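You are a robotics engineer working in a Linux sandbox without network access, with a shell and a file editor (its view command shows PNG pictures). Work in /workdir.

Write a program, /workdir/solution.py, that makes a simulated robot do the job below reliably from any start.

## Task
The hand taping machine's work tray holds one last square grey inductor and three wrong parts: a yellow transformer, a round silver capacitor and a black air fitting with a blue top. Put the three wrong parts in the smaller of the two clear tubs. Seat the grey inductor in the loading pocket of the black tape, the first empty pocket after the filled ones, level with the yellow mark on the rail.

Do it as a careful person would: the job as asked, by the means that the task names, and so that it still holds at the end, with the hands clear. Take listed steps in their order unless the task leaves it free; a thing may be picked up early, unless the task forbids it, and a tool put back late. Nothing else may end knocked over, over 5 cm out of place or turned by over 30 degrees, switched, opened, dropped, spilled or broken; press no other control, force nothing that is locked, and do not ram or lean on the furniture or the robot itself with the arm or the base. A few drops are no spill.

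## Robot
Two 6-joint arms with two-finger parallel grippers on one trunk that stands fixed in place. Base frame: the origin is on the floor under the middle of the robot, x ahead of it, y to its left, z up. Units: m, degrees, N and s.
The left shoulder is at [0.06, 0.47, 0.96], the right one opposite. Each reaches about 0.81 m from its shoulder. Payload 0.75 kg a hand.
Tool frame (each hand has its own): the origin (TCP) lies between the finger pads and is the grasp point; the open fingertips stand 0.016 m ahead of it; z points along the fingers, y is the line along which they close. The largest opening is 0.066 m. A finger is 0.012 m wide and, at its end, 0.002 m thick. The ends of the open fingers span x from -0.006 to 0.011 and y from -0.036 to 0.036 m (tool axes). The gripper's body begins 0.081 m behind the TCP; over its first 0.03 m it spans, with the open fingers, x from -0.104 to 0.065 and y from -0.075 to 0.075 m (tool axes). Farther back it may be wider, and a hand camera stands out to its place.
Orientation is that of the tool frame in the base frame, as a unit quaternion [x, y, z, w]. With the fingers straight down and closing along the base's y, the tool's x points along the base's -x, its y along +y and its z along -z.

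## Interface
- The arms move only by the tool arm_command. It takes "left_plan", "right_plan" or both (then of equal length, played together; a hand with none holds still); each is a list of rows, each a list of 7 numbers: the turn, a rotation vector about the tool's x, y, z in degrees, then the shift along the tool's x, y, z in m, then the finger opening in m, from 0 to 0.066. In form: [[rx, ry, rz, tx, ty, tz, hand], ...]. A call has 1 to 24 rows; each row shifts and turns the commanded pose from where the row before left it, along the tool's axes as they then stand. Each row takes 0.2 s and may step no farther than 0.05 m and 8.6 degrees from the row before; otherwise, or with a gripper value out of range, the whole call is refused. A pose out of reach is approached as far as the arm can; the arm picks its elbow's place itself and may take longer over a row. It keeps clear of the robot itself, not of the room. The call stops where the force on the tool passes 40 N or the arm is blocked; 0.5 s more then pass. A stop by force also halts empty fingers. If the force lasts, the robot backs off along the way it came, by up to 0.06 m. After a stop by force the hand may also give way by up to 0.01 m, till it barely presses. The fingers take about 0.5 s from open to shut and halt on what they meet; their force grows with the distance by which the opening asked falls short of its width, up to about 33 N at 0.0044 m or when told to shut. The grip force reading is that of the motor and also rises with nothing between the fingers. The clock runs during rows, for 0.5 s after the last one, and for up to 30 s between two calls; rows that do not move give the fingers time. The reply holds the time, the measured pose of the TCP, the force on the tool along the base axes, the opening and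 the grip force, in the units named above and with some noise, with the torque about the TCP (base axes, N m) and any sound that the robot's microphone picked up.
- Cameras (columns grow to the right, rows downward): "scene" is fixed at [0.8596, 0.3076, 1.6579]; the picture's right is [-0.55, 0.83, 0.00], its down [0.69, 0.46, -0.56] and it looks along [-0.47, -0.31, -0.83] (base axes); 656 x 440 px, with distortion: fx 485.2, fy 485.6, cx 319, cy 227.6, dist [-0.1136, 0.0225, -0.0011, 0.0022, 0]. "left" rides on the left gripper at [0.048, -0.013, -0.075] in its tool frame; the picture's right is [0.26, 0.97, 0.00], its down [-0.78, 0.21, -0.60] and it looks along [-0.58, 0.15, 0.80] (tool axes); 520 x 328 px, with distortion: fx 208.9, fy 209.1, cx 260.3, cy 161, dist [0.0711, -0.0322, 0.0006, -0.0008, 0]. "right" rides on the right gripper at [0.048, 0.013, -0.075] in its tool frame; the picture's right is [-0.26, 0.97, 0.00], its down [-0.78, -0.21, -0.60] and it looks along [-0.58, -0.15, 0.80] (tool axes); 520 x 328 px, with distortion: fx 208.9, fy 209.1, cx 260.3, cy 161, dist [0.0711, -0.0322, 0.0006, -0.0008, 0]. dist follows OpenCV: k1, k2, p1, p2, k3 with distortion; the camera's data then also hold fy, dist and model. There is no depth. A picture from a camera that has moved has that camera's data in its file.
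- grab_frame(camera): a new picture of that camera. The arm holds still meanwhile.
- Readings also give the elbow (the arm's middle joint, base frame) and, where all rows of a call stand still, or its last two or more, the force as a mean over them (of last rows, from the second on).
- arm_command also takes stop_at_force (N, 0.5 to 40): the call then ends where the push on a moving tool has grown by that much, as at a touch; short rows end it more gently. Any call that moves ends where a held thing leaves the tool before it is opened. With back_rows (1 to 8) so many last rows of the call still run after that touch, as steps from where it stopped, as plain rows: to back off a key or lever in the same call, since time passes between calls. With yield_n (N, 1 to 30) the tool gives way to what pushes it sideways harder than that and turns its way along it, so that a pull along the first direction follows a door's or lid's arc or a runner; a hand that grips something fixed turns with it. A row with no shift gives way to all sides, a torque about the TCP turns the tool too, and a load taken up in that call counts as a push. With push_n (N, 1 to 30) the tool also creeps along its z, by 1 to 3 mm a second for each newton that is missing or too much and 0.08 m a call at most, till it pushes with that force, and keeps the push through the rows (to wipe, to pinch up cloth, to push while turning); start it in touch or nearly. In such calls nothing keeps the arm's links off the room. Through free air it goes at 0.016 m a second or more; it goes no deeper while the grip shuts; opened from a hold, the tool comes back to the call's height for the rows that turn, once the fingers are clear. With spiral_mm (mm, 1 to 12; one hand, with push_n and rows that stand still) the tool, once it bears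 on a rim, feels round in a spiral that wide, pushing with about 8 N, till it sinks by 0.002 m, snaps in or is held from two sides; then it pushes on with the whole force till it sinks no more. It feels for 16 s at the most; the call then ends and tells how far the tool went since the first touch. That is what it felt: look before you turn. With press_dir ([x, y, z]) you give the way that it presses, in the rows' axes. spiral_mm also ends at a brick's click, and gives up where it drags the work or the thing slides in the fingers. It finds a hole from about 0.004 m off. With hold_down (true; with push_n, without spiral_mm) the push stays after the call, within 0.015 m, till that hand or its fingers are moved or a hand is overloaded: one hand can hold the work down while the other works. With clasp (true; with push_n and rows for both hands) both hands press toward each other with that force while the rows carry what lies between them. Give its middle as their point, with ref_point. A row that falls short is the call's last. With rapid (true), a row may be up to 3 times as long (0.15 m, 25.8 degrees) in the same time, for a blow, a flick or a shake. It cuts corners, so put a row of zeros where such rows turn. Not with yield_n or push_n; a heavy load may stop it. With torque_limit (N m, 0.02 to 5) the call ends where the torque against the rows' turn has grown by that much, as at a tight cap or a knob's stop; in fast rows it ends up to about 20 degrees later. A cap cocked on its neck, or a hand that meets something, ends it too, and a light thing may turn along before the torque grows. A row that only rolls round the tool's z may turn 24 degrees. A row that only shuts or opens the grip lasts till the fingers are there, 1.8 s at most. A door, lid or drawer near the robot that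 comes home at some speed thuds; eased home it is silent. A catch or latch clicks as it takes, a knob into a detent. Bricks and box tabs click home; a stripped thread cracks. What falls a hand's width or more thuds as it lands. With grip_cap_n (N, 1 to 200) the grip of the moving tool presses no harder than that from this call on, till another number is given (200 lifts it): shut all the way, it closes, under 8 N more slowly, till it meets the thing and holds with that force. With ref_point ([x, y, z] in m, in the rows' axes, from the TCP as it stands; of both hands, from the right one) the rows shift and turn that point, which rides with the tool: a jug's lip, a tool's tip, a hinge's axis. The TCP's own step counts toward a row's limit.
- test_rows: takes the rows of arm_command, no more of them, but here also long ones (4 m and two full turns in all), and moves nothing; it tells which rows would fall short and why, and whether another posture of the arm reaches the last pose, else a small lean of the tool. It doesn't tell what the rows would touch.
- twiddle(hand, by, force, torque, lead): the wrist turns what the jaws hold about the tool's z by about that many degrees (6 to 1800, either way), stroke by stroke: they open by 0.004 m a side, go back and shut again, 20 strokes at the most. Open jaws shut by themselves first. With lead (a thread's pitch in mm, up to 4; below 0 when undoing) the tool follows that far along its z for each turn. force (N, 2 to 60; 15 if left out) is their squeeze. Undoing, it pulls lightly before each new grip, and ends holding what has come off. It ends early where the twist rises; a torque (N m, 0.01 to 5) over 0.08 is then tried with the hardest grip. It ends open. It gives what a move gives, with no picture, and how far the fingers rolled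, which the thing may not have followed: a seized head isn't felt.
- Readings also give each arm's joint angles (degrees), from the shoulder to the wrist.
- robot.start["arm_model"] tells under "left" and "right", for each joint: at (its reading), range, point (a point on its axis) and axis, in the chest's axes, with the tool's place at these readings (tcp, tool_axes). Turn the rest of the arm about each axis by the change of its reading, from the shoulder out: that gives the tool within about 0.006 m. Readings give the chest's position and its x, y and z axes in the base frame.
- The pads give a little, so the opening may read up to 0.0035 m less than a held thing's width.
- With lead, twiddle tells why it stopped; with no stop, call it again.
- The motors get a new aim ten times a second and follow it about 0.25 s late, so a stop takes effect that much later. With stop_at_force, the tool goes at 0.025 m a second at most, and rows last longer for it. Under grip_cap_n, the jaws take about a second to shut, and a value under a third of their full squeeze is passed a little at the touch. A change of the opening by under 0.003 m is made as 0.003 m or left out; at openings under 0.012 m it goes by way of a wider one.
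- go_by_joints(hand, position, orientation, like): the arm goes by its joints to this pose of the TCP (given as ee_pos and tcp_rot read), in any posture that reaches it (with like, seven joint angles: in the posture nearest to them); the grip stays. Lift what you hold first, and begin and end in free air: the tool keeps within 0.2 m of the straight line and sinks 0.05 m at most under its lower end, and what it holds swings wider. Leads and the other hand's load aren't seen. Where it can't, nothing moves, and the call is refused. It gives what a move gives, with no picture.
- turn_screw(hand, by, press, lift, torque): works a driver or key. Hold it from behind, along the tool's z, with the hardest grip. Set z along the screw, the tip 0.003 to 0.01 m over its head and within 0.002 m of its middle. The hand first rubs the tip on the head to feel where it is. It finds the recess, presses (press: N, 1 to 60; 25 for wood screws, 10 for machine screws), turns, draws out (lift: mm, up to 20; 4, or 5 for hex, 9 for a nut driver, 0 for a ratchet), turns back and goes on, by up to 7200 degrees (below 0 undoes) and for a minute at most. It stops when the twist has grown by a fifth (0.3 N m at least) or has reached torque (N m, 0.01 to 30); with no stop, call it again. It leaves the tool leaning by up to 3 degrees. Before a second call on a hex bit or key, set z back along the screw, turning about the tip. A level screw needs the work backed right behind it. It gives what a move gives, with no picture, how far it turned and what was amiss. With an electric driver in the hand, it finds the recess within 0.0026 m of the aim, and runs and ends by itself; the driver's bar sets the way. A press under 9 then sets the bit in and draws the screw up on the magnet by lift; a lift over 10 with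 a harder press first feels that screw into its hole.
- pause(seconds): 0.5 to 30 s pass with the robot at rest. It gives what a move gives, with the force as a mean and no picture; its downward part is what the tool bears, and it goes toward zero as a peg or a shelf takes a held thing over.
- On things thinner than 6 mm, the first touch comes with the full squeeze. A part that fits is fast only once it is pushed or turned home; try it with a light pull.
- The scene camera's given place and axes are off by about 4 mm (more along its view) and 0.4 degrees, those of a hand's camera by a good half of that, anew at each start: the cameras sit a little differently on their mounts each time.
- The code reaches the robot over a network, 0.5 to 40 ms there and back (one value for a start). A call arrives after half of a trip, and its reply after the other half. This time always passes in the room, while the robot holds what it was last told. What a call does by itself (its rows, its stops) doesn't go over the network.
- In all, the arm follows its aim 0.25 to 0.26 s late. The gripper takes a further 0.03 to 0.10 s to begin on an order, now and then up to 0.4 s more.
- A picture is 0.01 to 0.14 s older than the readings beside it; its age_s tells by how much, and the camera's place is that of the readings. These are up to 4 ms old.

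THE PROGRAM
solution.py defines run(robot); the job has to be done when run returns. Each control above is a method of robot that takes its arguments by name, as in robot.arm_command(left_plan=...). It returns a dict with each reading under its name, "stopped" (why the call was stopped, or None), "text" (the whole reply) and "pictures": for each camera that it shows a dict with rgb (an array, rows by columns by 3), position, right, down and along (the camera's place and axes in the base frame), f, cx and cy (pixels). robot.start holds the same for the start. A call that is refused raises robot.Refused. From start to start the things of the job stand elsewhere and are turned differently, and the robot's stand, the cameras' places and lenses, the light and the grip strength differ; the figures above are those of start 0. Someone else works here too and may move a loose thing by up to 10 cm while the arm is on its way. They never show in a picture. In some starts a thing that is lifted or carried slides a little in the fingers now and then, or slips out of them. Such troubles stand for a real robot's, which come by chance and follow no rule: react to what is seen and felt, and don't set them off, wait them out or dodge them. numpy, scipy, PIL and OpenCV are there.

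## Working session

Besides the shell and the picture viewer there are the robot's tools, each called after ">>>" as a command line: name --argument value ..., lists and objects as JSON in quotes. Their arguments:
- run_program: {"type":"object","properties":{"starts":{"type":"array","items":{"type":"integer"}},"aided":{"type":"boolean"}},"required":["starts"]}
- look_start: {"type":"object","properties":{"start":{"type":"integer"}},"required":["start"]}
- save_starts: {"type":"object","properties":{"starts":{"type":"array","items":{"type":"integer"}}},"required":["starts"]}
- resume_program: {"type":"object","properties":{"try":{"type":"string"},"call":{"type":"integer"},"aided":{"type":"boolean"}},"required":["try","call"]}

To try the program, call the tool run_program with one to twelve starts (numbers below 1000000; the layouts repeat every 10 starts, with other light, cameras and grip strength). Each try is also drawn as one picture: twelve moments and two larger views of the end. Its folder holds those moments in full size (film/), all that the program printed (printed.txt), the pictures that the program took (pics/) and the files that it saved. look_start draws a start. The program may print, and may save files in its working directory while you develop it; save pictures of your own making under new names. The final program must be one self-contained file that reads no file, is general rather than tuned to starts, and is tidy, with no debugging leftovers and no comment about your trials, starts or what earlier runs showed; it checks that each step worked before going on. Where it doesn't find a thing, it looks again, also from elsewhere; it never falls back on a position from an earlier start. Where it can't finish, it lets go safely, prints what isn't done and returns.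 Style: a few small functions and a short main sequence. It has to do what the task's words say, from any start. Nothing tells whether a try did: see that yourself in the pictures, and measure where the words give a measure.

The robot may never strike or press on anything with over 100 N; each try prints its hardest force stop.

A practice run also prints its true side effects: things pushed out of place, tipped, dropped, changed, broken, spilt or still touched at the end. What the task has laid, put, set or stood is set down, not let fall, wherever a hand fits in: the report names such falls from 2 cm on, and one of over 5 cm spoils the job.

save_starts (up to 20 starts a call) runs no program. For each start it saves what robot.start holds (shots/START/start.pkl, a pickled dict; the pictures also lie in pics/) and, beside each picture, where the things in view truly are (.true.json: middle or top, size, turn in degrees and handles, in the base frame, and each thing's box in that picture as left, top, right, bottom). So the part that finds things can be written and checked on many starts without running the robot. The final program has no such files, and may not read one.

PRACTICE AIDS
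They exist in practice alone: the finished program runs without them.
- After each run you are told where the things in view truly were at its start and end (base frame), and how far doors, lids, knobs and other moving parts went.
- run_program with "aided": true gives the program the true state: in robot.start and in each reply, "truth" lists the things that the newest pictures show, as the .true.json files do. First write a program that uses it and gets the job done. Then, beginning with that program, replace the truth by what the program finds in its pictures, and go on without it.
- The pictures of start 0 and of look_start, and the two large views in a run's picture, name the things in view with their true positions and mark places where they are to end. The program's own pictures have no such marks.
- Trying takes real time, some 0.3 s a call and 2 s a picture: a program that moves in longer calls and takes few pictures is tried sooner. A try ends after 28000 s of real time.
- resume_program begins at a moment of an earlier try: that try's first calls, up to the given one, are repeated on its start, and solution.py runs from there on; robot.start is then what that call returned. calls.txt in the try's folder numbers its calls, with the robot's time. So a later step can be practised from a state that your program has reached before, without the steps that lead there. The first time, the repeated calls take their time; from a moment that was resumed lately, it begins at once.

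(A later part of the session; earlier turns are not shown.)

>>> run_program --starts '[10,12,13,14,16,17,19,21]' --aided true

```text
start 10: the program ran to its end; ended at 243 s after 142 calls; force stops 0; side effects: none; picture: runs/008_start10/film.png
truly, at the start (base frame, m): transformer middle [0.495, -0.035, 0.803], turned 8.0 degrees; far hand taper reject tub middle [0.616, -0.064, 0.826], turned -106.0 degrees; capacitor middle [0.462, -0.103, 0.804], turned -44.0 degrees; air fitting middle [0.59, 0.289, 0.807], turned -19.0 degrees; inductor middle [0.542, 0.101, 0.807], turned -84.0 degrees; far hand taper loading pocket top [0.39, 0.16, 0.802], turned -90.0 degrees; inductor feed tub middle [0.514, 0.16, 0.818], turned -86.0 degrees; far hand taper feed button middle [0.308, -0.01, 0.778], slid to -0.0 (shut 0.0, open 0.004)
truly, at the end (base frame, m): transformer middle [0.626, -0.081, 0.807], turned 51.0 degrees; far hand taper reject tub middle [0.616, -0.064, 0.826], turned -106.0 degrees; capacitor middle [0.633, -0.033, 0.808], turned 14.0 degrees; air fitting middle [0.616, -0.006, 0.809], turned -127.0 degrees; inductor middle [0.394, 0.159, 0.809], turned -81.0 degrees; far hand taper loading pocket top [0.39, 0.16, 0.802], turned -90.0 degrees; narrow carrier tape reel middle [0.459, -0.58, 0.828], turned 90.0 degrees; far hand taper supply spindle middle [0.467, -0.58, 0.83], turned to -0.1 degrees (shut 0.0, open 360.0); far hand taper sealing head middle [0.39, 0.66, 0.834], slid to -0.0 (shut 0.0, open 0.011); inductor feed tub middle [0.514, 0.16, 0.818], turned -86.0 degrees; far hand taper power switch middle [0.577, 0.66, 0.975], turned to 25.0 degrees (shut -25.0, open 25.0); far hand taper feed button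 middle [0.308, -0.01, 0.778], slid to -0.0 (shut 0.0, open 0.004)
truly, parts that move: far hand taper feed button slides from 0 (shut) to 4 (open) mm: -0 at the start, -0 to -0 on the way, -0 at the end; far hand taper supply spindle turns from 0 (shut) to 360 (open) degrees: -0.1 at the start, -0.1 to -0.1 on the way, -0.1 at the end; far hand taper sealing head slides from 0 (shut) to 11 (open) mm: -0 at the start, -0 to -0 on the way, -0 at the end; far hand taper power switch turns from -25 (shut) to 25 (open) degrees: 25 at the start, 25 to 25 on the way, 25 at the end; far hand taper heat dial turns from 0 (shut) to 210 (open) degrees: 140 at the start, 140 to 140 on the way, 140 at the end; far hand taper emergency stop button slides from 0 (shut) to 12 (open) mm: 0 at the start, 0 to 0 on the way, 0 at the end

start 12: the program ran to its end; ended at 221 s after 127 calls; force stops 0; side effects: none; picture: runs/008_start12/film.png
truly, at the start (base frame, m): transformer middle [0.494, -0.148, 0.803], turned -127.0 degrees; far hand taper reject tub middle [0.611, -0.136, 0.826], turned 171.0 degrees; capacitor middle [0.462, -0.105, 0.804], turned 113.0 degrees; air fitting middle [0.555, 0.247, 0.807], turned -68.0 degrees; inductor middle [0.542, 0.052, 0.807], turned -84.0 degrees; far hand taper loading pocket top [0.39, 0.11, 0.802], turned -90.0 degrees; far hand taper feed button middle [0.308, -0.06, 0.778], slid to -0.0 (shut 0.0, open 0.004); inductor feed tub middle [0.513, 0.11, 0.818], turned -86.0 degrees
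truly, at the end (base frame, m): transformer middle [0.608, -0.112, 0.807], turned -37.0 degrees; far hand taper reject tub middle [0.611, -0.136, 0.826], turned 171.0 degrees; capacitor middle [0.599, -0.139, 0.808], turned 162.0 degrees; air fitting middle [0.654, -0.128, 0.811], turned -73.0 degrees; inductor middle [0.388, 0.108, 0.809], turned -90.0 degrees; far hand taper loading pocket top [0.39, 0.11, 0.802], turned -90.0 degrees; far hand taper feed button middle [0.308, -0.06, 0.778], slid to -0.0 (shut 0.0, open 0.004); narrow carrier tape reel middle [0.459, -0.63, 0.828], turned 90.0 degrees; far hand taper supply spindle middle [0.468, -0.63, 0.83], turned to -0.1 degrees (shut 0.0, open 360.0); inductor feed tub middle [0.513, 0.11, 0.818], turned -86.0 degrees
truly, parts that move: far hand taper feed button slides from 0 (shut) to 4 (open) mm: -0 at the start, -0 to -0 on the way, -0 at the end; far hand taper supply spindle turns from 0 (shut) to 360 (open) degrees: -0.1 at the start, -0.1 to -0.1 on the way, -0.1 at the end; far hand taper sealing head slides from 0 (shut) to 11 (open) mm: -0 at the start, -0 to -0 on the way, -0 at the end

start 13: the program ran to its end; ended at 297 s after 172 calls; force stops 4, the hardest at 40 N; side effects: far taper spare tub was pushed out of place; picture: runs/008_start13/film.png
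truly, at the start (base frame, m): transformer middle [0.48, -0.081, 0.803], turned 47.0 degrees; far hand taper reject tub middle [0.635, -0.024, 0.826], turned -93.0 degrees; capacitor middle [0.522, -0.061, 0.804], turned -128.0 degrees; air fitting middle [0.47, 0.342, 0.807], turned 99.0 degrees; inductor middle [0.579, 0.143, 0.807], turned -84.0 degrees; far hand taper loading pocket top [0.39, 0.16, 0.802], turned -90.0 degrees; far hand taper feed button middle [0.308, -0.01, 0.778], slid to -0.0 (shut 0.0, open 0.004); inductor feed tub middle [0.55, 0.201, 0.818], turned -86.0 degrees
truly, at the end (base frame, m): transformer middle [0.618, -0.096, 0.807], turned 79.0 degrees; far hand taper reject tub middle [0.618, -0.074, 0.826], turned -105.0 degrees; air fitting middle [0.619, -0.044, 0.811], turned -18.0 degrees; inductor middle [0.388, 0.163, 0.809], turned -103.0 degrees; far hand taper loading pocket top [0.39, 0.16, 0.802], turned -90.0 degrees; narrow carrier tape reel middle [0.459, -0.58, 0.828], turned 90.0 degrees; far hand taper supply spindle middle [0.468, -0.58, 0.83], turned to -0.1 degrees (shut 0.0, open 360.0); far hand taper sealing head middle [0.39, 0.66, 0.834], slid to -0.0 (shut 0.0, open 0.011); inductor feed tub middle [0.55, 0.201, 0.818], turned -86.0 degrees; far hand taper feed button middle [0.308, -0.01, 0.778], slid to -0.0 (shut 0.0, open 0.004)
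truly, parts that move: far hand taper feed button slides from 0 (shut) to 4 (open) mm: -0 at the start, -0 to -0 on the way, -0 at the end; far hand taper supply spindle turns from 0 (shut) to 360 (open) degrees: -0.1 at the start, -0.1 to -0.1 on the way, -0.1 at the end; far hand taper sealing head slides from 0 (shut) to 11 (open) mm: -0 at the start, -0 to -0 on the way, -0 at the end; far hand taper heat dial turns from 0 (shut) to 210 (open) degrees: 140 at the start, 140 to 140 on the way, 140 at the end; far hand taper emergency stop button slides from 0 (shut) to 12 (open) mm: 0 at the start, 0 to 0 on the way, 0 at the end

start 14: the program ran to its end; ended at 237 s after 135 calls; force stops 0; side effects: none; picture: runs/008_start14/film.png
truly, at the start (base frame, m): transformer middle [0.468, -0.037, 0.803], turned 87.0 degrees; far hand taper reject tub middle [0.61, -0.084, 0.826], turned 165.0 degrees; capacitor middle [0.468, -0.098, 0.804], turned 102.0 degrees; air fitting middle [0.582, 0.303, 0.807], turned -89.0 degrees; inductor middle [0.542, 0.052, 0.807], turned -84.0 degrees; far hand taper loading pocket top [0.39, 0.11, 0.802], turned -90.0 degrees; far hand taper feed button middle [0.308, -0.06, 0.778], slid to -0.0 (shut 0.0, open 0.004); inductor feed tub middle [0.513, 0.11, 0.818], turned -86.0 degrees
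truly, at the end (base frame, m): transformer middle [0.595, -0.066, 0.807], turned 178.0 degrees; far hand taper reject tub middle [0.61, -0.084, 0.826], turned 165.0 degrees; capacitor middle [0.629, -0.067, 0.808], turned 108.0 degrees; air fitting middle [0.58, -0.09, 0.811], turned -140.0 degrees; inductor middle [0.388, 0.112, 0.809], turned -79.0 degrees; far hand taper loading pocket top [0.39, 0.11, 0.802], turned -90.0 degrees; far hand taper feed button middle [0.308, -0.06, 0.778], slid to -0.0 (shut 0.0, open 0.004); narrow carrier tape reel middle [0.459, -0.63, 0.828], turned 90.0 degrees; far hand taper supply spindle middle [0.468, -0.63, 0.83], turned to -0.1 degrees (shut 0.0, open 360.0); inductor feed tub middle [0.513, 0.11, 0.818], turned -86.0 degrees
truly, parts that move: far hand taper feed button slides from 0 (shut) to 4 (open) mm: -0 at the start, -0 to -0 on the way, -0 at the end; far hand taper supply spindle turns from 0 (shut) to 360 (open) degrees: -0.1 at the start, -0.1 to -0.1 on the way, -0.1 at the end; far hand taper sealing head slides from 0 (shut) to 11 (open) mm: -0 at the start, -0 to -0 on the way, -0 at the end; far hand taper heat dial turns from 0 (shut) to 210 (open) degrees: 140 at the start, 140 to 140 on the way, 140 at the end; far hand taper power switch turns from -25 (shut) to 25 (open) degrees: 25 at the start, 25 to 25 on the way, 25 at the end

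start 16: the program ran to its end; ended at 234 s after 128 calls; force stops 0; side effects: none; picture: runs/008_start16/film.png
truly, at the start (base frame, m): transformer middle [0.541, -0.126, 0.803], turned 129.0 degrees; far hand taper reject tub middle [0.635, -0.081, 0.826], turned -93.0 degrees; capacitor middle [0.49, -0.073, 0.804], turned -96.0 degrees; air fitting middle [0.562, 0.295, 0.807], turned 82.0 degrees; inductor middle [0.579, 0.086, 0.807], turned -84.0 degrees; far hand taper loading pocket top [0.39, 0.11, 0.802], turned -90.0 degrees; far hand taper feed button middle [0.308, -0.06, 0.778], slid to -0.0 (shut 0.0, open 0.004); inductor feed tub middle [0.55, 0.144, 0.818], turned -86.0 degrees
truly, at the end (base frame, m): transformer middle [0.652, -0.094, 0.807], turned -176.0 degrees; far hand taper reject tub middle [0.635, -0.081, 0.826], turned -93.0 degrees; capacitor middle [0.64, -0.065, 0.808], turned -166.0 degrees; air fitting middle [0.629, -0.087, 0.808], turned -151.0 degrees; inductor middle [0.39, 0.109, 0.809], turned -82.0 degrees; far hand taper loading pocket top [0.39, 0.11, 0.802], turned -90.0 degrees; far hand taper sealing head middle [0.39, 0.61, 0.834], slid to -0.0 (shut 0.0, open 0.011); far hand taper feed button middle [0.308, -0.06, 0.778], slid to -0.0 (shut 0.0, open 0.004); far hand taper power switch middle [0.577, 0.61, 0.975], turned to 25.0 degrees (shut -25.0, open 25.0); far hand taper heat dial middle [0.579, 0.6, 0.885], turned to 140.0 degrees (shut 0.0, open 210.0); narrow carrier tape reel middle [0.459, -0.63, 0.828], turned 90.0 degrees; far hand taper supply spindle middle [0.468, -0.63, 0.83], turned to -0.1 degrees (shut 0.0, open 360.0); inductor feed tub middle [0.55, 0.144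, 0.818], turned -86.0 degrees
truly, parts that move: far hand taper feed button slides from 0 (shut) to 4 (open) mm: -0 at the start, -0 to -0 on the way, -0 at the end; far hand taper sealing head slides from 0 (shut) to 11 (open) mm: -0 at the start, -0 to -0 on the way, -0 at the end; far hand taper power switch turns from -25 (shut) to 25 (open) degrees: 25 at the start, 25 to 25 on the way, 25 at the end; far hand taper heat dial turns from 0 (shut) to 210 (open) degrees: 140 at the start, 140 to 140 on the way, 140 at the end; far hand taper emergency stop button slides from 0 (shut) to 12 (open) mm: 0 at the start, 0 to 0 on the way, 0 at the end; far hand taper supply spindle turns from 0 (shut) to 360 (open) degrees: -0.1 at the start, -0.1 to -0.1 on the way, -0.1 at the end

start 17: the program ran to its end; ended at 220 s after 130 calls; force stops 0; side effects: none; picture: runs/008_start17/film.png
truly, at the start (base frame, m): transformer middle [0.516, -0.004, 0.803], turned -81.0 degrees; far hand taper reject tub middle [0.606, -0.065, 0.826], turned -93.0 degrees; capacitor middle [0.467, -0.079, 0.804], turned -70.0 degrees; air fitting middle [0.576, 0.291, 0.807], turned 64.0 degrees; inductor middle [0.55, 0.102, 0.807], turned -84.0 degrees; far hand taper loading pocket top [0.39, 0.16, 0.802], turned -90.0 degrees; far hand taper feed button middle [0.308, -0.01, 0.778], slid to -0.0 (shut 0.0, open 0.004); inductor feed tub middle [0.521, 0.16, 0.818], turned -86.0 degrees
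truly, at the end (base frame, m): transformer middle [0.62, -0.065, 0.807], turned -84.0 degrees; far hand taper reject tub middle [0.607, -0.064, 0.826], turned -93.0 degrees; capacitor middle [0.622, -0.022, 0.808], turned 102.0 degrees; air fitting middle [0.571, -0.006, 0.809], turned 127.0 degrees; inductor middle [0.392, 0.161, 0.809], turned -86.0 degrees; far hand taper loading pocket top [0.39, 0.16, 0.802], turned -90.0 degrees; narrow carrier tape reel middle [0.459, -0.58, 0.828], turned 90.0 degrees; far hand taper supply spindle middle [0.467, -0.58, 0.83], turned to -0.1 degrees (shut 0.0, open 360.0); far hand taper sealing head middle [0.39, 0.66, 0.834], slid to -0.0 (shut 0.0, open 0.011); inductor feed tub middle [0.521, 0.16, 0.818], turned -86.0 degrees; far hand taper feed button middle [0.308, -0.01, 0.778], slid to -0.0 (shut 0.0, open 0.004)
truly, parts that move: far hand taper feed button slides from 0 (shut) to 4 (open) mm: -0 at the start, -0 to -0 on the way, -0 at the end; far hand taper supply spindle turns from 0 (shut) to 360 (open) degrees: -0.1 at the start, -0.1 to -0.1 on the way, -0.1 at the end; far hand taper sealing head slides from 0 (shut) to 11 (open) mm: -0 at the start, -0 to -0 on the way, -0 at the end; far hand taper heat dial turns from 0 (shut) to 210 (open) degrees: 140 at the start, 140 to 140 on the way, 140 at the end

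start 19: the program ran to its end; ended at 228 s after 129 calls; force stops 0; side effects: none; picture: runs/008_start19/film.png
truly, at the start (base frame, m): transformer middle [0.471, -0.109, 0.803], turned -61.0 degrees; far hand taper reject tub middle [0.645, -0.104, 0.826], turned 84.0 degrees; capacitor middle [0.465, 0.013, 0.804], turned -42.0 degrees; air fitting middle [0.458, 0.291, 0.807], turned 100.0 degrees; inductor middle [0.579, 0.094, 0.807], turned -84.0 degrees; far hand taper loading pocket top [0.39, 0.11, 0.802], turned -90.0 degrees; inductor feed tub middle [0.55, 0.152, 0.818], turned -86.0 degrees; far hand taper feed button middle [0.308, -0.06, 0.778], slid to -0.0 (shut 0.0, open 0.004)
truly, at the end (base frame, m): transformer middle [0.658, -0.111, 0.807], turned -85.0 degrees; far hand taper reject tub middle [0.645, -0.104, 0.826], turned 84.0 degrees; capacitor middle [0.67, -0.056, 0.808], turned -74.0 degrees; air fitting middle [0.628, -0.088, 0.809], turned 9.0 degrees; inductor middle [0.389, 0.11, 0.809], turned -87.0 degrees; far hand taper loading pocket top [0.39, 0.11, 0.802], turned -90.0 degrees; far hand taper sealing head middle [0.39, 0.61, 0.834], slid to -0.0 (shut 0.0, open 0.011); far hand taper feed button middle [0.308, -0.06, 0.778], slid to -0.0 (shut 0.0, open 0.004); narrow carrier tape reel middle [0.459, -0.63, 0.828], turned 90.0 degrees; far hand taper supply spindle middle [0.467, -0.63, 0.83], turned to -0.1 degrees (shut 0.0, open 360.0); inductor feed tub middle [0.55, 0.152, 0.818], turned -86.0 degrees
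truly, parts that move: far hand taper feed button slides from 0 (shut) to 4 (open) mm: -0 at the start, -0 to -0 on the way, -0 at the end; far hand taper supply spindle turns from 0 (shut) to 360 (open) degrees: -0.1 at the start, -0.1 to -0.1 on the way, -0.1 at the end; far hand taper sealing head slides from 0 (shut) to 11 (open) mm: -0 at the start, -0 to -0 on the way, -0 at the end; far hand taper heat dial turns from 0 (shut) to 210 (open) degrees: 140 at the start, 140 to 140 on the way, 140 at the end; far hand taper emergency stop button slides from 0 (shut) to 12 (open) mm: 0 at the start, 0 to 0 on the way, 0 at the end

start 21: the program ran to its end; ended at 171 s after 99 calls; force stops 1, the hardest at 40 N; side effects: none; picture: runs/008_start21/film.png
truly, at the start (base frame, m): transformer middle [0.501, 0.029, 0.803], turned 107.0 degrees; far hand taper reject tub middle [0.62, -0.007, 0.826], turned -177.0 degrees; capacitor middle [0.473, -0.1, 0.804], turned 108.0 degrees; air fitting middle [0.582, 0.326, 0.807], turned -136.0 degrees; inductor middle [0.579, 0.122, 0.807], turned -84.0 degrees; far hand taper loading pocket top [0.39, 0.16, 0.802], turned -90.0 degrees; inductor feed tub middle [0.55, 0.18, 0.818], turned -86.0 degrees; far hand taper feed button middle [0.308, -0.01, 0.778], slid to -0.0 (shut 0.0, open 0.004)
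truly, at the end (base frame, m): transformer middle [0.61, 0.017, 0.807], turned 92.0 degrees; far hand taper reject tub middle [0.619, -0.007, 0.826], turned -177.0 degrees; capacitor middle [0.621, -0.003, 0.808], turned 112.0 degrees; air fitting middle [0.665, -0.004, 0.809], turned 108.0 degrees; inductor middle [0.387, 0.162, 0.809], turned -92.0 degrees; far hand taper loading pocket top [0.39, 0.16, 0.802], turned -90.0 degrees; narrow carrier tape reel middle [0.459, -0.58, 0.828], turned 90.0 degrees; far hand taper supply spindle middle [0.467, -0.58, 0.83], turned to -0.1 degrees (shut 0.0, open 360.0); far hand taper sealing head middle [0.39, 0.66, 0.834], slid to -0.0 (shut 0.0, open 0.011); inductor feed tub middle [0.55, 0.18, 0.818], turned -86.0 degrees; far hand taper power switch middle [0.577, 0.66, 0.975], turned to 25.0 degrees (shut -25.0, open 25.0); far hand taper feed button middle [0.308, -0.01, 0.778], slid to -0.0 (shut 0.0, open 0.004)
truly, parts that move: far hand taper feed button slides from 0 (shut) to 4 (open) mm: -0 at the start, -0 to -0 on the way, -0 at the end; far hand taper supply spindle turns from 0 (shut) to 360 (open) degrees: -0.1 at the start, -0.1 to -0.1 on the way, -0.1 at the end; far hand taper sealing head slides from 0 (shut) to 11 (open) mm: -0 at the start, -0 to -0 on the way, -0 at the end; far hand taper power switch turns from -25 (shut) to 25 (open) degrees: 25 at the start, 25 to 25 on the way, 25 at the end; far hand taper heat dial turns from 0 (shut) to 210 (open) degrees: 140 at the start, 140 to 140 on the way, 140 at the end; far hand taper emergency stop button slides from 0 (shut) to 12 (open) mm: 0 at the start, 0 to 0 on the way, 0 at the end
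```

```bash
cd /workdir && ls && ls dev dev/src runs && wc -l dev/src/*.py && cat dev/src/a_core.py
```

```text
dev
pics
runs
shots
solution.py
start0
dev:
__pycache__
all.pkl
all2.pkl
armlib.py
ba0.py
build.py
bundle.pkl
dv.py
ed.py
edge.py
err.pkl
geo.py
hooks.py
kin.py
lay.py
mont.py
show.sh
sol.py
src
t1.py
t2.py
t3.py
t4.py
t5.py
t6.py
t7.py
t8.py
u1.py
u10.py
u11.py
u2.py
u3.py
u4.py
u5.py
u6.py
u7.py
u8.py
u9.py

dev/src:
a_core.py
b_arm.py
c_things.py
d_plan.py
e_job.py

runs:
002_start0
003_start6
004_start0
004_start1
004_start3
004_start8
004_start9
005_start2
005_start7
006_start5
007_start1
007_start5
007_start8
008_start10
008_start12
008_start13
008_start14
008_start16
008_start17
008_start19
008_start21
  260 dev/src/a_core.py
  186 dev/src/b_arm.py
   43 dev/src/c_things.py
   98 dev/src/d_plan.py
  197 dev/src/e_job.py
  784 total
"""Clears the work tray of a hand taping machine and loads its last inductor.

Places are in the machine's frame: the origin lies on the floor under the loading pocket, x points
across the tape toward the tray, y along the tape toward the filled pockets, z up. Poses are 4 x 4.
"""
import copy

import cv2
import numpy as np
from scipy import ndimage, signal
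from scipy.spatial.transform import Rotation

TRAY_Z, POCKET_Z, TAPE_Z, PITCH = 0.796, 0.802, 0.815, 0.036
TRAY_NEAR, TRAY_FAR, TRAY_RIGHT, TRAY_LEFT = 0.060, 0.319, -0.327, 0.200
WALL_Z, SIDE_WALL_NEAR = 0.918, 0.158
OPEN, TIP, PAD_X, PLAY = 0.066, 0.016, 0.004, 0.014
def note(*a): print(*[np.round(x, 3).tolist() if isinstance(x, (np.ndarray, float)) else x for x in a], file=open("notes.txt", "a"))  #DEV


# ---------------------------------------------------------------- geometry

def pose(position=(0, 0, 0), rotation=np.eye(3)):
    """Builds a pose, or a stack of them."""
    position, rotation = np.asarray(position, float), np.asarray(rotation, float)
    T = np.zeros(np.broadcast_shapes(position.shape[:-1], rotation.shape[:-2]) + (4, 4))
    T[..., :3, :3], T[..., :3, 3], T[..., 3, 3] = rotation, position, 1
    return T


def turn(vector):
    return cv2.Rodrigues(np.asarray(vector, float))[0]


def turn_between(A, B):
    """The rotation vector that takes pose A to pose B, in A's axes."""
    return Rotation.from_matrix(A[:3, :3].T @ B[:3, :3]).as_rotvec()


def squared_up(*axes):
    u, _, vt = np.linalg.svd(np.transpose(axes))
    return u @ vt


def carry(T, points):
    return points @ T[..., :3, :3].swapaxes(-1, -2) + T[..., None, :3, 3]


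def upright(x, y, yaw, z=0.0):
    return pose((x, y, z), turn((0, 0, yaw)))


def wrapped(angle, period):
    return (angle + period / 2) % period - period / 2


def grid(*axes):
    return np.stack(np.meshgrid(*axes, indexing="ij"), -1).reshape(-1, len(axes))


def span(half, step):
    return np.arange(-half, half + step / 2, step)


def peaks(values, size, count):
    """The indices of the highest local maxima of an array."""
    found = np.argwhere(values == ndimage.maximum_filter(values, size))
    return found[np.argsort(-values[tuple(found.T)])[:count]]


def dotted(segments, spacing):
    """Points along line segments, and the direction of the line at each."""
    points, directions = [], []
    for a, b in np.asarray(segments, float):
        length = np.linalg.norm(b - a)
        count = max(2, round(length / spacing))
        points.append(a + np.outer((np.arange(count) + 0.5) / count, b - a))
        directions.append(np.tile((b - a) / length, (count, 1)))
    return np.vstack(points), np.vstack(directions)


def square_edges(half, centre):
    corners = half * np.array([(-1, -1, 0), (1, -1, 0), (1, 1, 0), (-1, 1, 0)]) + centre
    return list(zip(corners, np.roll(corners, -1, 0)))


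def machine_edges():
    """The machine's edges; seen from above, each has its brighter side on its left."""
    near, far, right, left, wall = TRAY_NEAR, TRAY_FAR, TRAY_RIGHT, TRAY_LEFT, SIDE_WALL_NEAR
    filled = [edge for k in range(1, 10) for edge in square_edges(0.009, (0, k * PITCH, 0.812))]
    lines = [((0.0226, 0.33, 0.8132), (0.0226, -0.3, 0.8132)),
             ((-0.0236, -0.3, 0.815), (-0.0236, 0.33, 0.815)),
             ((0.0344, -0.3, 0.8157), (0.0344, 0.33, 0.8157)),
             ((near, left, TRAY_Z), (near, right, TRAY_Z)),
             ((near, right - 0.002, TRAY_Z), (wall, right - 0.002, TRAY_Z)),
             ((wall, right, TRAY_Z), (far, right, TRAY_Z)),
             ((far - 0.0007, right, TRAY_Z), (far - 0.0007, left, TRAY_Z)),
             ((far + 0.0015, left, WALL_Z), (far + 0.0015, right, WALL_Z)),
             ((far, right, WALL_Z), (wall, right, WALL_Z))]
    return tuple(np.vstack(both) for both in zip(dotted(filled, 0.006), dotted(lines, 0.01)))


MACHINE_EDGES = machine_edges()
LAST_FILLED, FIRST_EMPTY = (dotted(square_edges(0.009, (0, y, 0.812)), 0.006) for y in (PITCH, 0))


# ---------------------------------------------------------------- pictures

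class View:
    """An undistorted picture and the pose of the camera that took it."""
    MARGIN = 24

    def __init__(self, picture):
        lens = np.array([[picture["f"], 0, picture["cx"]], [0, picture["fy"], picture["cy"]], [0, 0, 1]])
        self.focal, self.centre = lens.diagonal()[:2], lens[:2, 2] + self.MARGIN
        self.size = np.array(picture["rgb"].shape[1::-1]) + 2 * self.MARGIN
        ideal = lens.copy()
        ideal[:2, 2] = self.centre
        maps = cv2.initUndistortRectifyMap(lens, np.array(picture["dist"]), None, ideal,
                                           tuple(self.size), cv2.CV_32FC1)
        rgb = picture["rgb"].astype(np.float32)
        self.rgb = cv2.remap(rgb, *maps, cv2.INTER_CUBIC, borderMode=cv2.BORDER_REPLICATE)
        self.inside = cv2.remap(np.ones(rgb.shape[:2], np.uint8), *maps, cv2.INTER_NEAREST)
        self.free = self.inside.copy()
        self.given = pose(picture["position"], squared_up(picture["right"], picture["down"], picture["along"]))
        self.pose = self.given
        self.slopes = {blur: self.slope(blur) for blur in (0.8, 1.5, 2.5)}

    def slope(self, blur):
        down, right = np.gradient(cv2.GaussianBlur(self.rgb.mean(2), (0, 0), blur))
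        return 2.5 * blur * np.dstack([right, down])

    def project(self, points, camera=None):
        camera = self.pose if camera is None else camera
        local = (points - camera[:3, 3]) @ camera[:3, :3]
        return local[..., :2] / np.maximum(local[..., 2:], 1e-3) * self.focal + self.centre

    def at(self, image, pixels):
        """The image's values at the nearest pixels; zero outside of it."""
        u, v = np.moveaxis(np.rint(pixels).astype(int), -1, 0)
        within = (u >= 0) & (u < self.size[0]) & (v >= 0) & (v < self.size[1])
        values = image[v * within, u * within]
        values[~within] = 0
        return values

    def cover(self, mask, points, margin=0, value=0, camera=None):
        """Paints the outline of a convex body into a mask."""
        hull = cv2.convexHull(self.project(points, camera).clip(-9000, 9000).astype(np.int32))
        cv2.fillConvexPoly(mask, hull, value)
        if margin:
            cv2.polylines(mask, [hull], True, value, 2 * margin)

    def normals(self, edges, camera=None):
        """Where edge points show, and the way toward their brighter side."""
        points, directions = edges
        pixels = self.project(points, camera)
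        along = self.project(points + 1e-3 * directions, camera) - pixels
        along /= np.linalg.norm(along, axis=-1, keepdims=True) + 1e-9
        return pixels, along[..., ::-1] * (1, -1)

    def edge_support(self, pixels, normals, blur=2.5):
        """How well the picture shows edges at these places: from -1 to 1 for each."""
        steepness = (self.at(self.slopes[blur], pixels) * normals).sum(-1)
        return np.tanh(steepness / 30) * self.at(self.free, pixels)

    def agreement(self, camera):
        """How well the machine shows where it should, with its filled pockets ending at the origin."""
        machine, filled, empty = (self.edge_support(*self.normals(edges, camera), blur=0.8).sum()
                                  for edges in (MACHINE_EDGES, LAST_FILLED, FIRST_EMPTY))
        return machine + 4 * (filled - empty)

    def match(self, edges, camera, radius, mask):
        """The edge points that are seen, the nearest edge pixel of each and its normal."""
        pixels, normals = self.normals(edges, camera)
        offsets = span(radius, 0.25)
        probes = pixels[:, None] + normals[:, None] * offsets[:, None]
        profile = sum(ndimage.map_coordinates(self.slopes[0.8][..., k], probes.T[::-1], order=1).T
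                      * normals[:, k:k + 1] for k in range(2))
        peak, height = profile.argmax(1), profile.max(1)
        weights = (profile - 0.6 * height[:, None]).clip(0) * (abs(offsets - offsets[peak, None]) <= 1.5)
        found = pixels + normals * (weights @ offsets / (weights.sum(1) + 1e-9))[:, None]
        seen = self.at(mask, probes).all(1) & (height > 12) & (peak > 0) & (peak < len(offsets) - 1)
        return edges[0][seen], found[seen], normals[seen]


def derivative(function, state, step=1e-4):
    base = function(state)
    return base, np.stack([(function(state + d) - base) / step for d in step * np.eye(len(state))], -1)


def align(sightings, state, prior, covariance, radii=(7, 5, 3, 2.5)):
    """Fits a state so that model edges fall on the edges in the pictures.

    A sighting is a view, edges, a mask and a function from the state to the camera's pose.
    Returns the state and its covariance.
    """
    stiffness = np.linalg.inv(covariance)
    for radius in radii:
        matches = [(view, camera, *view.match(edges, camera(state), radius, mask))
                   for view, edges, mask, camera in sightings]

        def misses(s):
            return np.concatenate([((view.project(points, camera(s)) - found) * normals).sum(1)
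                                   for view, camera, points, found, normals in matches])

        for _ in range(3):
            miss, slopes = derivative(misses, state)
            weighted = slopes.T * (0.5 / (1 + (5 * miss / radius) ** 2))
            information = weighted @ slopes + stiffness
            state = state - np.linalg.solve(information, weighted @ miss + stiffness @ (state - prior))
    return state, np.linalg.inv(information)


def best_guesses(sightings, guesses, count):
    """The few distinct guesses of a small state under which the edges fit best."""
    support, shifts = 0, []
    for view, edges, _, camera in sightings:
        start = np.zeros(guesses.shape[1])
        seen = view.at(view.inside, view.project(edges[0], camera(start))) > 0
        edges = edges[0][seen][::2], edges[1][seen][::2]
        pixels, slopes = derivative(lambda s: view.project(edges[0], camera(s)), start)
        normals = view.normals(edges, camera(start))[1]
        support += view.edge_support(pixels + np.einsum("pij,gj->gpi", slopes, guesses), normals).sum(1)
        shifts.append(slopes[::8].reshape(-1, len(start)))
    shifts, chosen = guesses @ np.vstack(shifts).T, []
    for _ in range(count):
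        chosen.append(support.argmax())
        support[(shifts - shifts[chosen[-1]]).std(1) < 5] = -np.inf
    return guesses[chosen]


def rough_frames(view):
    """The likeliest poses of the machine in the base frame, from a search over all of them."""
    points, directions = (part[::2] for part in MACHINE_EDGES)
    xs, ys, yaws = 0.42 + span(0.2, 0.005), 0.1 + span(0.3, 0.01), np.radians(span(12, 1.5))
    support = []
    for yaw in yaws:
        frames = pose(grid(xs, ys, [0]), turn((0, 0, yaw)))
        edges = carry(frames, points), directions @ frames[0, :3, :3].T
        support.append(view.edge_support(*view.normals(edges, view.given), blur=1.5).sum(1).reshape(len(xs), -1))
    return [upright(xs[i], ys[j], yaws[k]) for k, i, j in peaks(np.array(support), 5, 16)]


def locate_machine(view):
    """Poses the scene view in the machine's frame; returns that frame's pose in the base frame."""
    spread = np.diag(np.square([0.03] * 3 + [0.004] * 3 + [0.007] * 3))

    def fit(guess):
        def camera(s):
            return np.linalg.inv(guess @ upright(*s[:3])) @ view.given @ pose(s[3:6], turn(s[6:]))

        state = align([(view, MACHINE_EDGES, view.free, camera)], np.zeros(9), 0, spread, (5, 3, 2.5))[0]
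        return view.agreement(camera(state)), guess @ upright(*state[:3]), camera(state)

    _, frame, camera = max(map(fit, rough_frames(view)), key=lambda result: result[0])
    slides = pose(grid([0], span(0.3, 0.002), [0]))
    along_tape = np.array([view.agreement(np.linalg.inv(slide) @ camera) for slide in slides])
    fits = [fit(frame @ slides[k]) for k, in peaks(along_tape, 7, 8)]
    agreement, frame, view.pose = max(fits, key=lambda result: result[0])
    view.fits = [(f[0], *f[1][:2, 3].round(3)) for f in fits]  #DEV
    return frame if agreement > 150 else None
```

```bash
cd /workdir && cat dev/src/b_arm.py dev/src/c_things.py
```

```text
# ---------------------------------------------------------------- arms

def finger_edges():
    """The outline of the open fingers' ends, in the tool's frame."""
    path = np.array([(-0.0143, 0.0036, -0.02), (-0.0012, 0, TIP), (0.0089, 0.0002, TIP), (0.0132, 0.0151, -0.01)])
    one = np.stack([path[:-1], path[1:]], 1) + (0, OPEN / 2, 0)
    return dotted(np.vstack([one, one[:, ::-1] * (1, -1, 1)]), 0.002)


def finger_bodies(opening):
    """Convex pieces of the fingers in the tool's frame, each as two rings of four corners."""
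    slices = [(-0.002, 0.010, 0.002, TIP), (-0.013, 0.016, 0.014, -0.01), (-0.023, 0.023, 0.023, -0.034),
              (-0.031, 0.029, 0.026, -0.05), (-0.024, 0.022, 0.026, -0.075)]
    rings = [[(x, opening / 2 + y, z) for x in (back, front) for y in (0, thick)] for back, front, thick, z in slices]
    return [np.array(a + b) * (1, side, 1) for a, b in zip(rings, rings[1:]) for side in (1, -1)]


def line(start, goal, step):
    """Poses along the straight way from one pose to another, closer together near its end."""
    rotation, shift = turn_between(start, goal), goal[:3, 3] - start[:3, 3]
    count = int(1.4 * max(np.linalg.norm(shift), 0.25 * np.linalg.norm(rotation)) / step) + 1
    return [pose(start[:3, 3] + f * shift, start[:3, :3] @ turn(f * rotation))
            for f in 1 - np.linspace(1, 0, count + 1)[1:] ** 1.4]


FINGER_EDGES = finger_edges()


class Arm:
    """One arm: its model, its calibration against the machine, and its moves.

    The calibration holds six joint offsets, a shift of the arm's base and one of its camera.
    """
    JOINTS = [0, 1, 3, 4, 5, 6]
    REACH, EASY_REACH = 0.593, 0.585
    LEAD_UP = np.radians([0.15, 0.55, 0.4, 0.1, 0.2, 0.35])
    LEAD_DOWN = np.radians([-0.15, -1.75, -0.4, -0.55, -0.2, -0.25])
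    SPREAD = np.r_[np.radians([1, 1, 1, 3, 2.5, 4]), 0.012, 0.03, 0.005, [0.003] * 3]
    DRIFT = np.r_[np.radians([0.05, 0.1, 0.1, 0.15, 0.15, 0.15]), [0.0002] * 3, 0, 0, 0]

    def __init__(self, robot, side, machine):
        self.robot, self.side, self.base = robot, side, np.linalg.inv(machine)
        start, model = robot.start, robot.start["arm_model"][side]
        chest = self.base @ pose(start["chest position"], squared_up(*start["chest axes"]))
        self.pivots = carry(chest, np.array(model["point"])[self.JOINTS])
        self.axes = np.array(model["axis"])[self.JOINTS] @ chest[:3, :3].T
        self.axes /= np.linalg.norm(self.axes, axis=1, keepdims=True)
        self.rest = np.radians(model["at"])[self.JOINTS]
        self.rest_tool = chest @ pose(model["tcp"], squared_up(*model["tool_axes"]))
        self.shoulder = self.pivots[1]
        self.error, self.covariance = np.zeros(12), np.diag(self.SPREAD ** 2)
        self.lead, self.opening = np.zeros(6), OPEN
        self.read(start)
        self.mount = np.linalg.inv(self.forward(self.joints)) @ self.base @ View(start["pictures"][side]).given

    def forward(self, joints):
        T = np.eye(4)
        for axis, pivot, angle in zip(self.axes, self.pivots, joints - self.rest):
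            rotation = turn(axis * angle)
            T = T @ pose(pivot - rotation @ pivot, rotation)
        return T @ self.rest_tool

    def inverse(self, goal, joints):
        def miss(q):
            T = self.forward(q)
            return np.r_[T[:3, 3] - goal[:3, 3], 0.2 * turn_between(goal, T)]

        for _ in range(12):
            error, slopes = derivative(miss, joints, 1e-6)
            if abs(error).max() < 1e-5:
                break
            joints = joints - np.linalg.solve(slopes.T @ slopes + 1e-6 * np.eye(6), slopes.T @ error)
        return joints

    def true_tool(self, joints, error):
        return pose(error[6:9]) @ self.forward(joints + error[:6])

    @property
    def tool(self):
        return self.true_tool(self.joints, self.error)

    def read(self, reply):
        rotation = Rotation.from_quat(reply[self.side + "_tcp_rot"]).as_matrix()
        rough = np.radians(reply[self.side + "_joint angles"])[self.JOINTS]
        self.joints = self.inverse(self.base @ pose(reply[self.side + "_ee_pos"], rotation), rough)
        self.width = reply[self.side + "_width"]

    def photograph(self):
        """A new view, and the function that gives its camera's pose for a calibration."""
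        view = View(self.robot.grab_frame(camera=self.side)["pictures"][self.side])
        joints = self.joints = self.inverse(self.base @ view.given @ np.linalg.inv(self.mount), self.joints)
        for body in finger_bodies(self.width):
            view.cover(view.free, body, 3, camera=self.in_hand(self.error))
        return view, lambda error: self.true_tool(joints, error) @ self.in_hand(error)

    def in_hand(self, error):
        return pose(error[9:]) @ self.mount

    def calibrate(self, shots):
        """Finds the calibration from several views; returns how well they agree with it."""
        fingers = [(view, FINGER_EDGES, view.inside, self.in_hand) for view, _ in shots]
        prior, covariance = align(fingers, self.error, self.error, self.covariance, (12, 8, 5, 3))
        wrist_and_slide = np.eye(12)[[3, 4, 5, 7]]
        guesses = grid(*(np.radians(span(half, 1)) for half in (6, 6, 9)), span(0.075, 0.015))
        rough = [(view, MACHINE_EDGES, view.free, lambda s, camera=camera: camera(prior + s @ wrist_and_slide))
                 for view, camera in shots]
        machine = [(view, MACHINE_EDGES, view.free, camera) for view, camera in shots]
        fits = [align(machine, prior + guess @ wrist_and_slide, prior, covariance, (7, 5, 5, 3, 2.5))
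                for guess in best_guesses(rough, guesses, 10)]
        agreements = [sum(view.agreement(camera(error)) for view, camera in shots) for error, _ in fits]
        self.error, self.covariance = fits[np.argmax(agreements)]
        note(self.side, "cal", np.degrees(self.error[:6]).round(1), (self.error[6:] * 1e3).round(1), round(max(agreements)), round(max([0] + [a for a, f in zip(agreements, fits) if abs(f[0][7] - self.error[7]) > 0.01])))  #DEV
        return max(agreements)

    def register(self, view, camera):
        """Poses a view against the machine's edges, which keeps the calibration up to date."""
        self.error, self.covariance = align([(view, MACHINE_EDGES, view.free, camera)], self.error, self.error,
                                            self.covariance + np.diag(self.DRIFT ** 2), (4, 3, 2.5))
        view.pose = camera(self.error)
        return view

    def outline(self, opening):
        """Points on those edges of the hand that face the work, in the tool's frame."""
        fingers, lens = finger_bodies(opening), self.mount[1, 3]
        lines = [(body[k], body[k + 4]) for body in fingers for k in range(4)]
        lines += [((x, -0.08, -0.074), (x, 0.08, -0.074)) for x in (-0.024, 0.024)]
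        lines += [((-0.024, y, -0.074), (0.024, y, -0.074)) for y in (-0.08, 0.08)]
        lines += [((-0.104, -0.025, -0.088), (-0.104, 0.025, -0.088))]
        for y in (1.15 * lens - 0.011, 1.15 * lens + 0.011):
            lines += [((0.024, y, -0.076), (0.055, y, -0.071)), ((0.055, y, -0.071), (0.068, y, -0.086))]
        return np.vstack([dotted(lines, 0.008)[0], fingers[0][:4], fingers[1][:4]])

    def posture(self, position, fingers):
        """For places and directions of the tool, the wrist's distance from the shoulder and its downward bend."""
        wrist = position - 0.2 * fingers - self.shoulder - self.error[6:9]
        reach, level = np.linalg.norm(wrist, axis=-1), np.linalg.norm(wrist[..., :2], axis=-1)
        forearm = np.arctan2(wrist[..., 2], level) - np.arccos((reach / 0.606).clip(max=1))
        outward = (fingers[..., :2] * wrist[..., :2]).sum(-1) / level
        return reach, forearm - np.arctan2(fingers[..., 2], outward)

    def within_reach(self, T):
        """The pose, drawn toward the shoulder as far as needed."""
        inward = np.r_[self.shoulder[:2] - T[:2, 3], 0]
        while self.posture(T[:3, 3], T[:3, 2])[0] > self.EASY_REACH:
            T = pose(0.002 * inward) @ T
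        return T

    def command(self, rows):
        """Plays rows; False if they were cut short."""
        for k in range(0, len(rows), 24):
            reply = self.robot.arm_command(**{self.side + "_plan": np.array(rows[k:k + 24]).tolist()})
            self.read(reply)
            if reply["stopped"]:
                note("STOPPED", reply["stopped"][:110], self.tool[:3, 3], self.width)  #DEV
                self.lead = np.zeros(6)
                return False
        return True

    def move(self, *goals, step=0.02):
        """Takes the tool straight through poses, leading each joint by what its friction takes up."""
        joints, aim, rows = self.joints, self.forward(self.joints + self.lead), []
        for start, goal in zip((self.tool, *goals), goals):
            for T in line(start, goal, step):
                change = self.inverse(pose(-self.error[6:9]) @ T, joints + self.error[:6]) - self.error[:6] - joints
                change[abs(change) < 0.0015] = 0
                joints = joints + change
                self.lead = np.select([change > 0, change < 0], [self.LEAD_UP, self.LEAD_DOWN], self.lead)
                for after in line(aim, self.forward(joints + self.lead), 0.035):
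                    shift = aim[:3, :3].T @ (after[:3, 3] - aim[:3, 3])
                    rows.append([*np.degrees(turn_between(aim, after)), *shift, self.opening])
                    aim = after
        return self.command(rows)

    def settle(self, goal, tolerance=0.002):
        """Moves slowly to a pose near by, and again while the tool rests too far from it."""
        for _ in range(3):
            self.move(goal, step=0.006)
            note("  settle", ((self.tool[:3, 3] - goal[:3, 3]) * 1e3).round(1))  #DEV
            if np.linalg.norm(self.tool[:3, 3] - goal[:3, 3]) < tolerance:
                break

    def grip(self, opening):
        self.opening = min(opening, OPEN)
        self.command([[0] * 6 + [self.opening]] * 2)


# ---------------------------------------------------------------- things

class Part:
    """A small part. Its pose has its origin in the middle of its underside."""

    def __init__(self, name, size, square, solids):
        self.name, self.size, self.square, self.solids = name, np.array(size), square, solids
        self.pose = None

    def corners(self):
        return grid((-0.5, 0.5), (-0.5, 0.5), (0, 1)) * self.size

    def block(self):
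        return *self.pose[:2, 3], yaw_of(self.pose), *self.size[:2] / 2, self.pose[2, 3] + self.size[2]


class Tub:
    """A clear tub, by the half sizes of its foot and its rim."""

    def __init__(self, name, foot, rim, height):
        self.name, self.foot, self.rim, self.top = name, np.array(foot), np.array(rim), TRAY_Z + height
        self.pose = None

    def contains(self, points, margin=0.0):
        return (abs(carry(np.linalg.inv(self.pose), points)[:, :2]) < self.foot - margin).all(1)

    def blocks(self):
        a, b = self.rim - 0.0005
        walls = [(a, 0, 0.002, b), (-a, 0, 0.002, b), (0, b, a, 0.002), (0, -b, a, 0.002)]
        return [(*(self.pose @ (x, y, 0, 1))[:2], yaw_of(self.pose), hx, hy, self.top) for x, y, hx, hy in walls]


def yaw_of(T):
    return np.arctan2(T[1, 0], T[0, 0])


def make_parts():
    return [Part("transformer", (0.022, 0.018, 0.015), True, []),
            Part("capacitor", (0.017, 0.017, 0.017), False, []),
            Part("air fitting", (0.018, 0.018, 0.022), False, []),
            Part("inductor", (0.018, 0.018, 0.014), True, [])]
```

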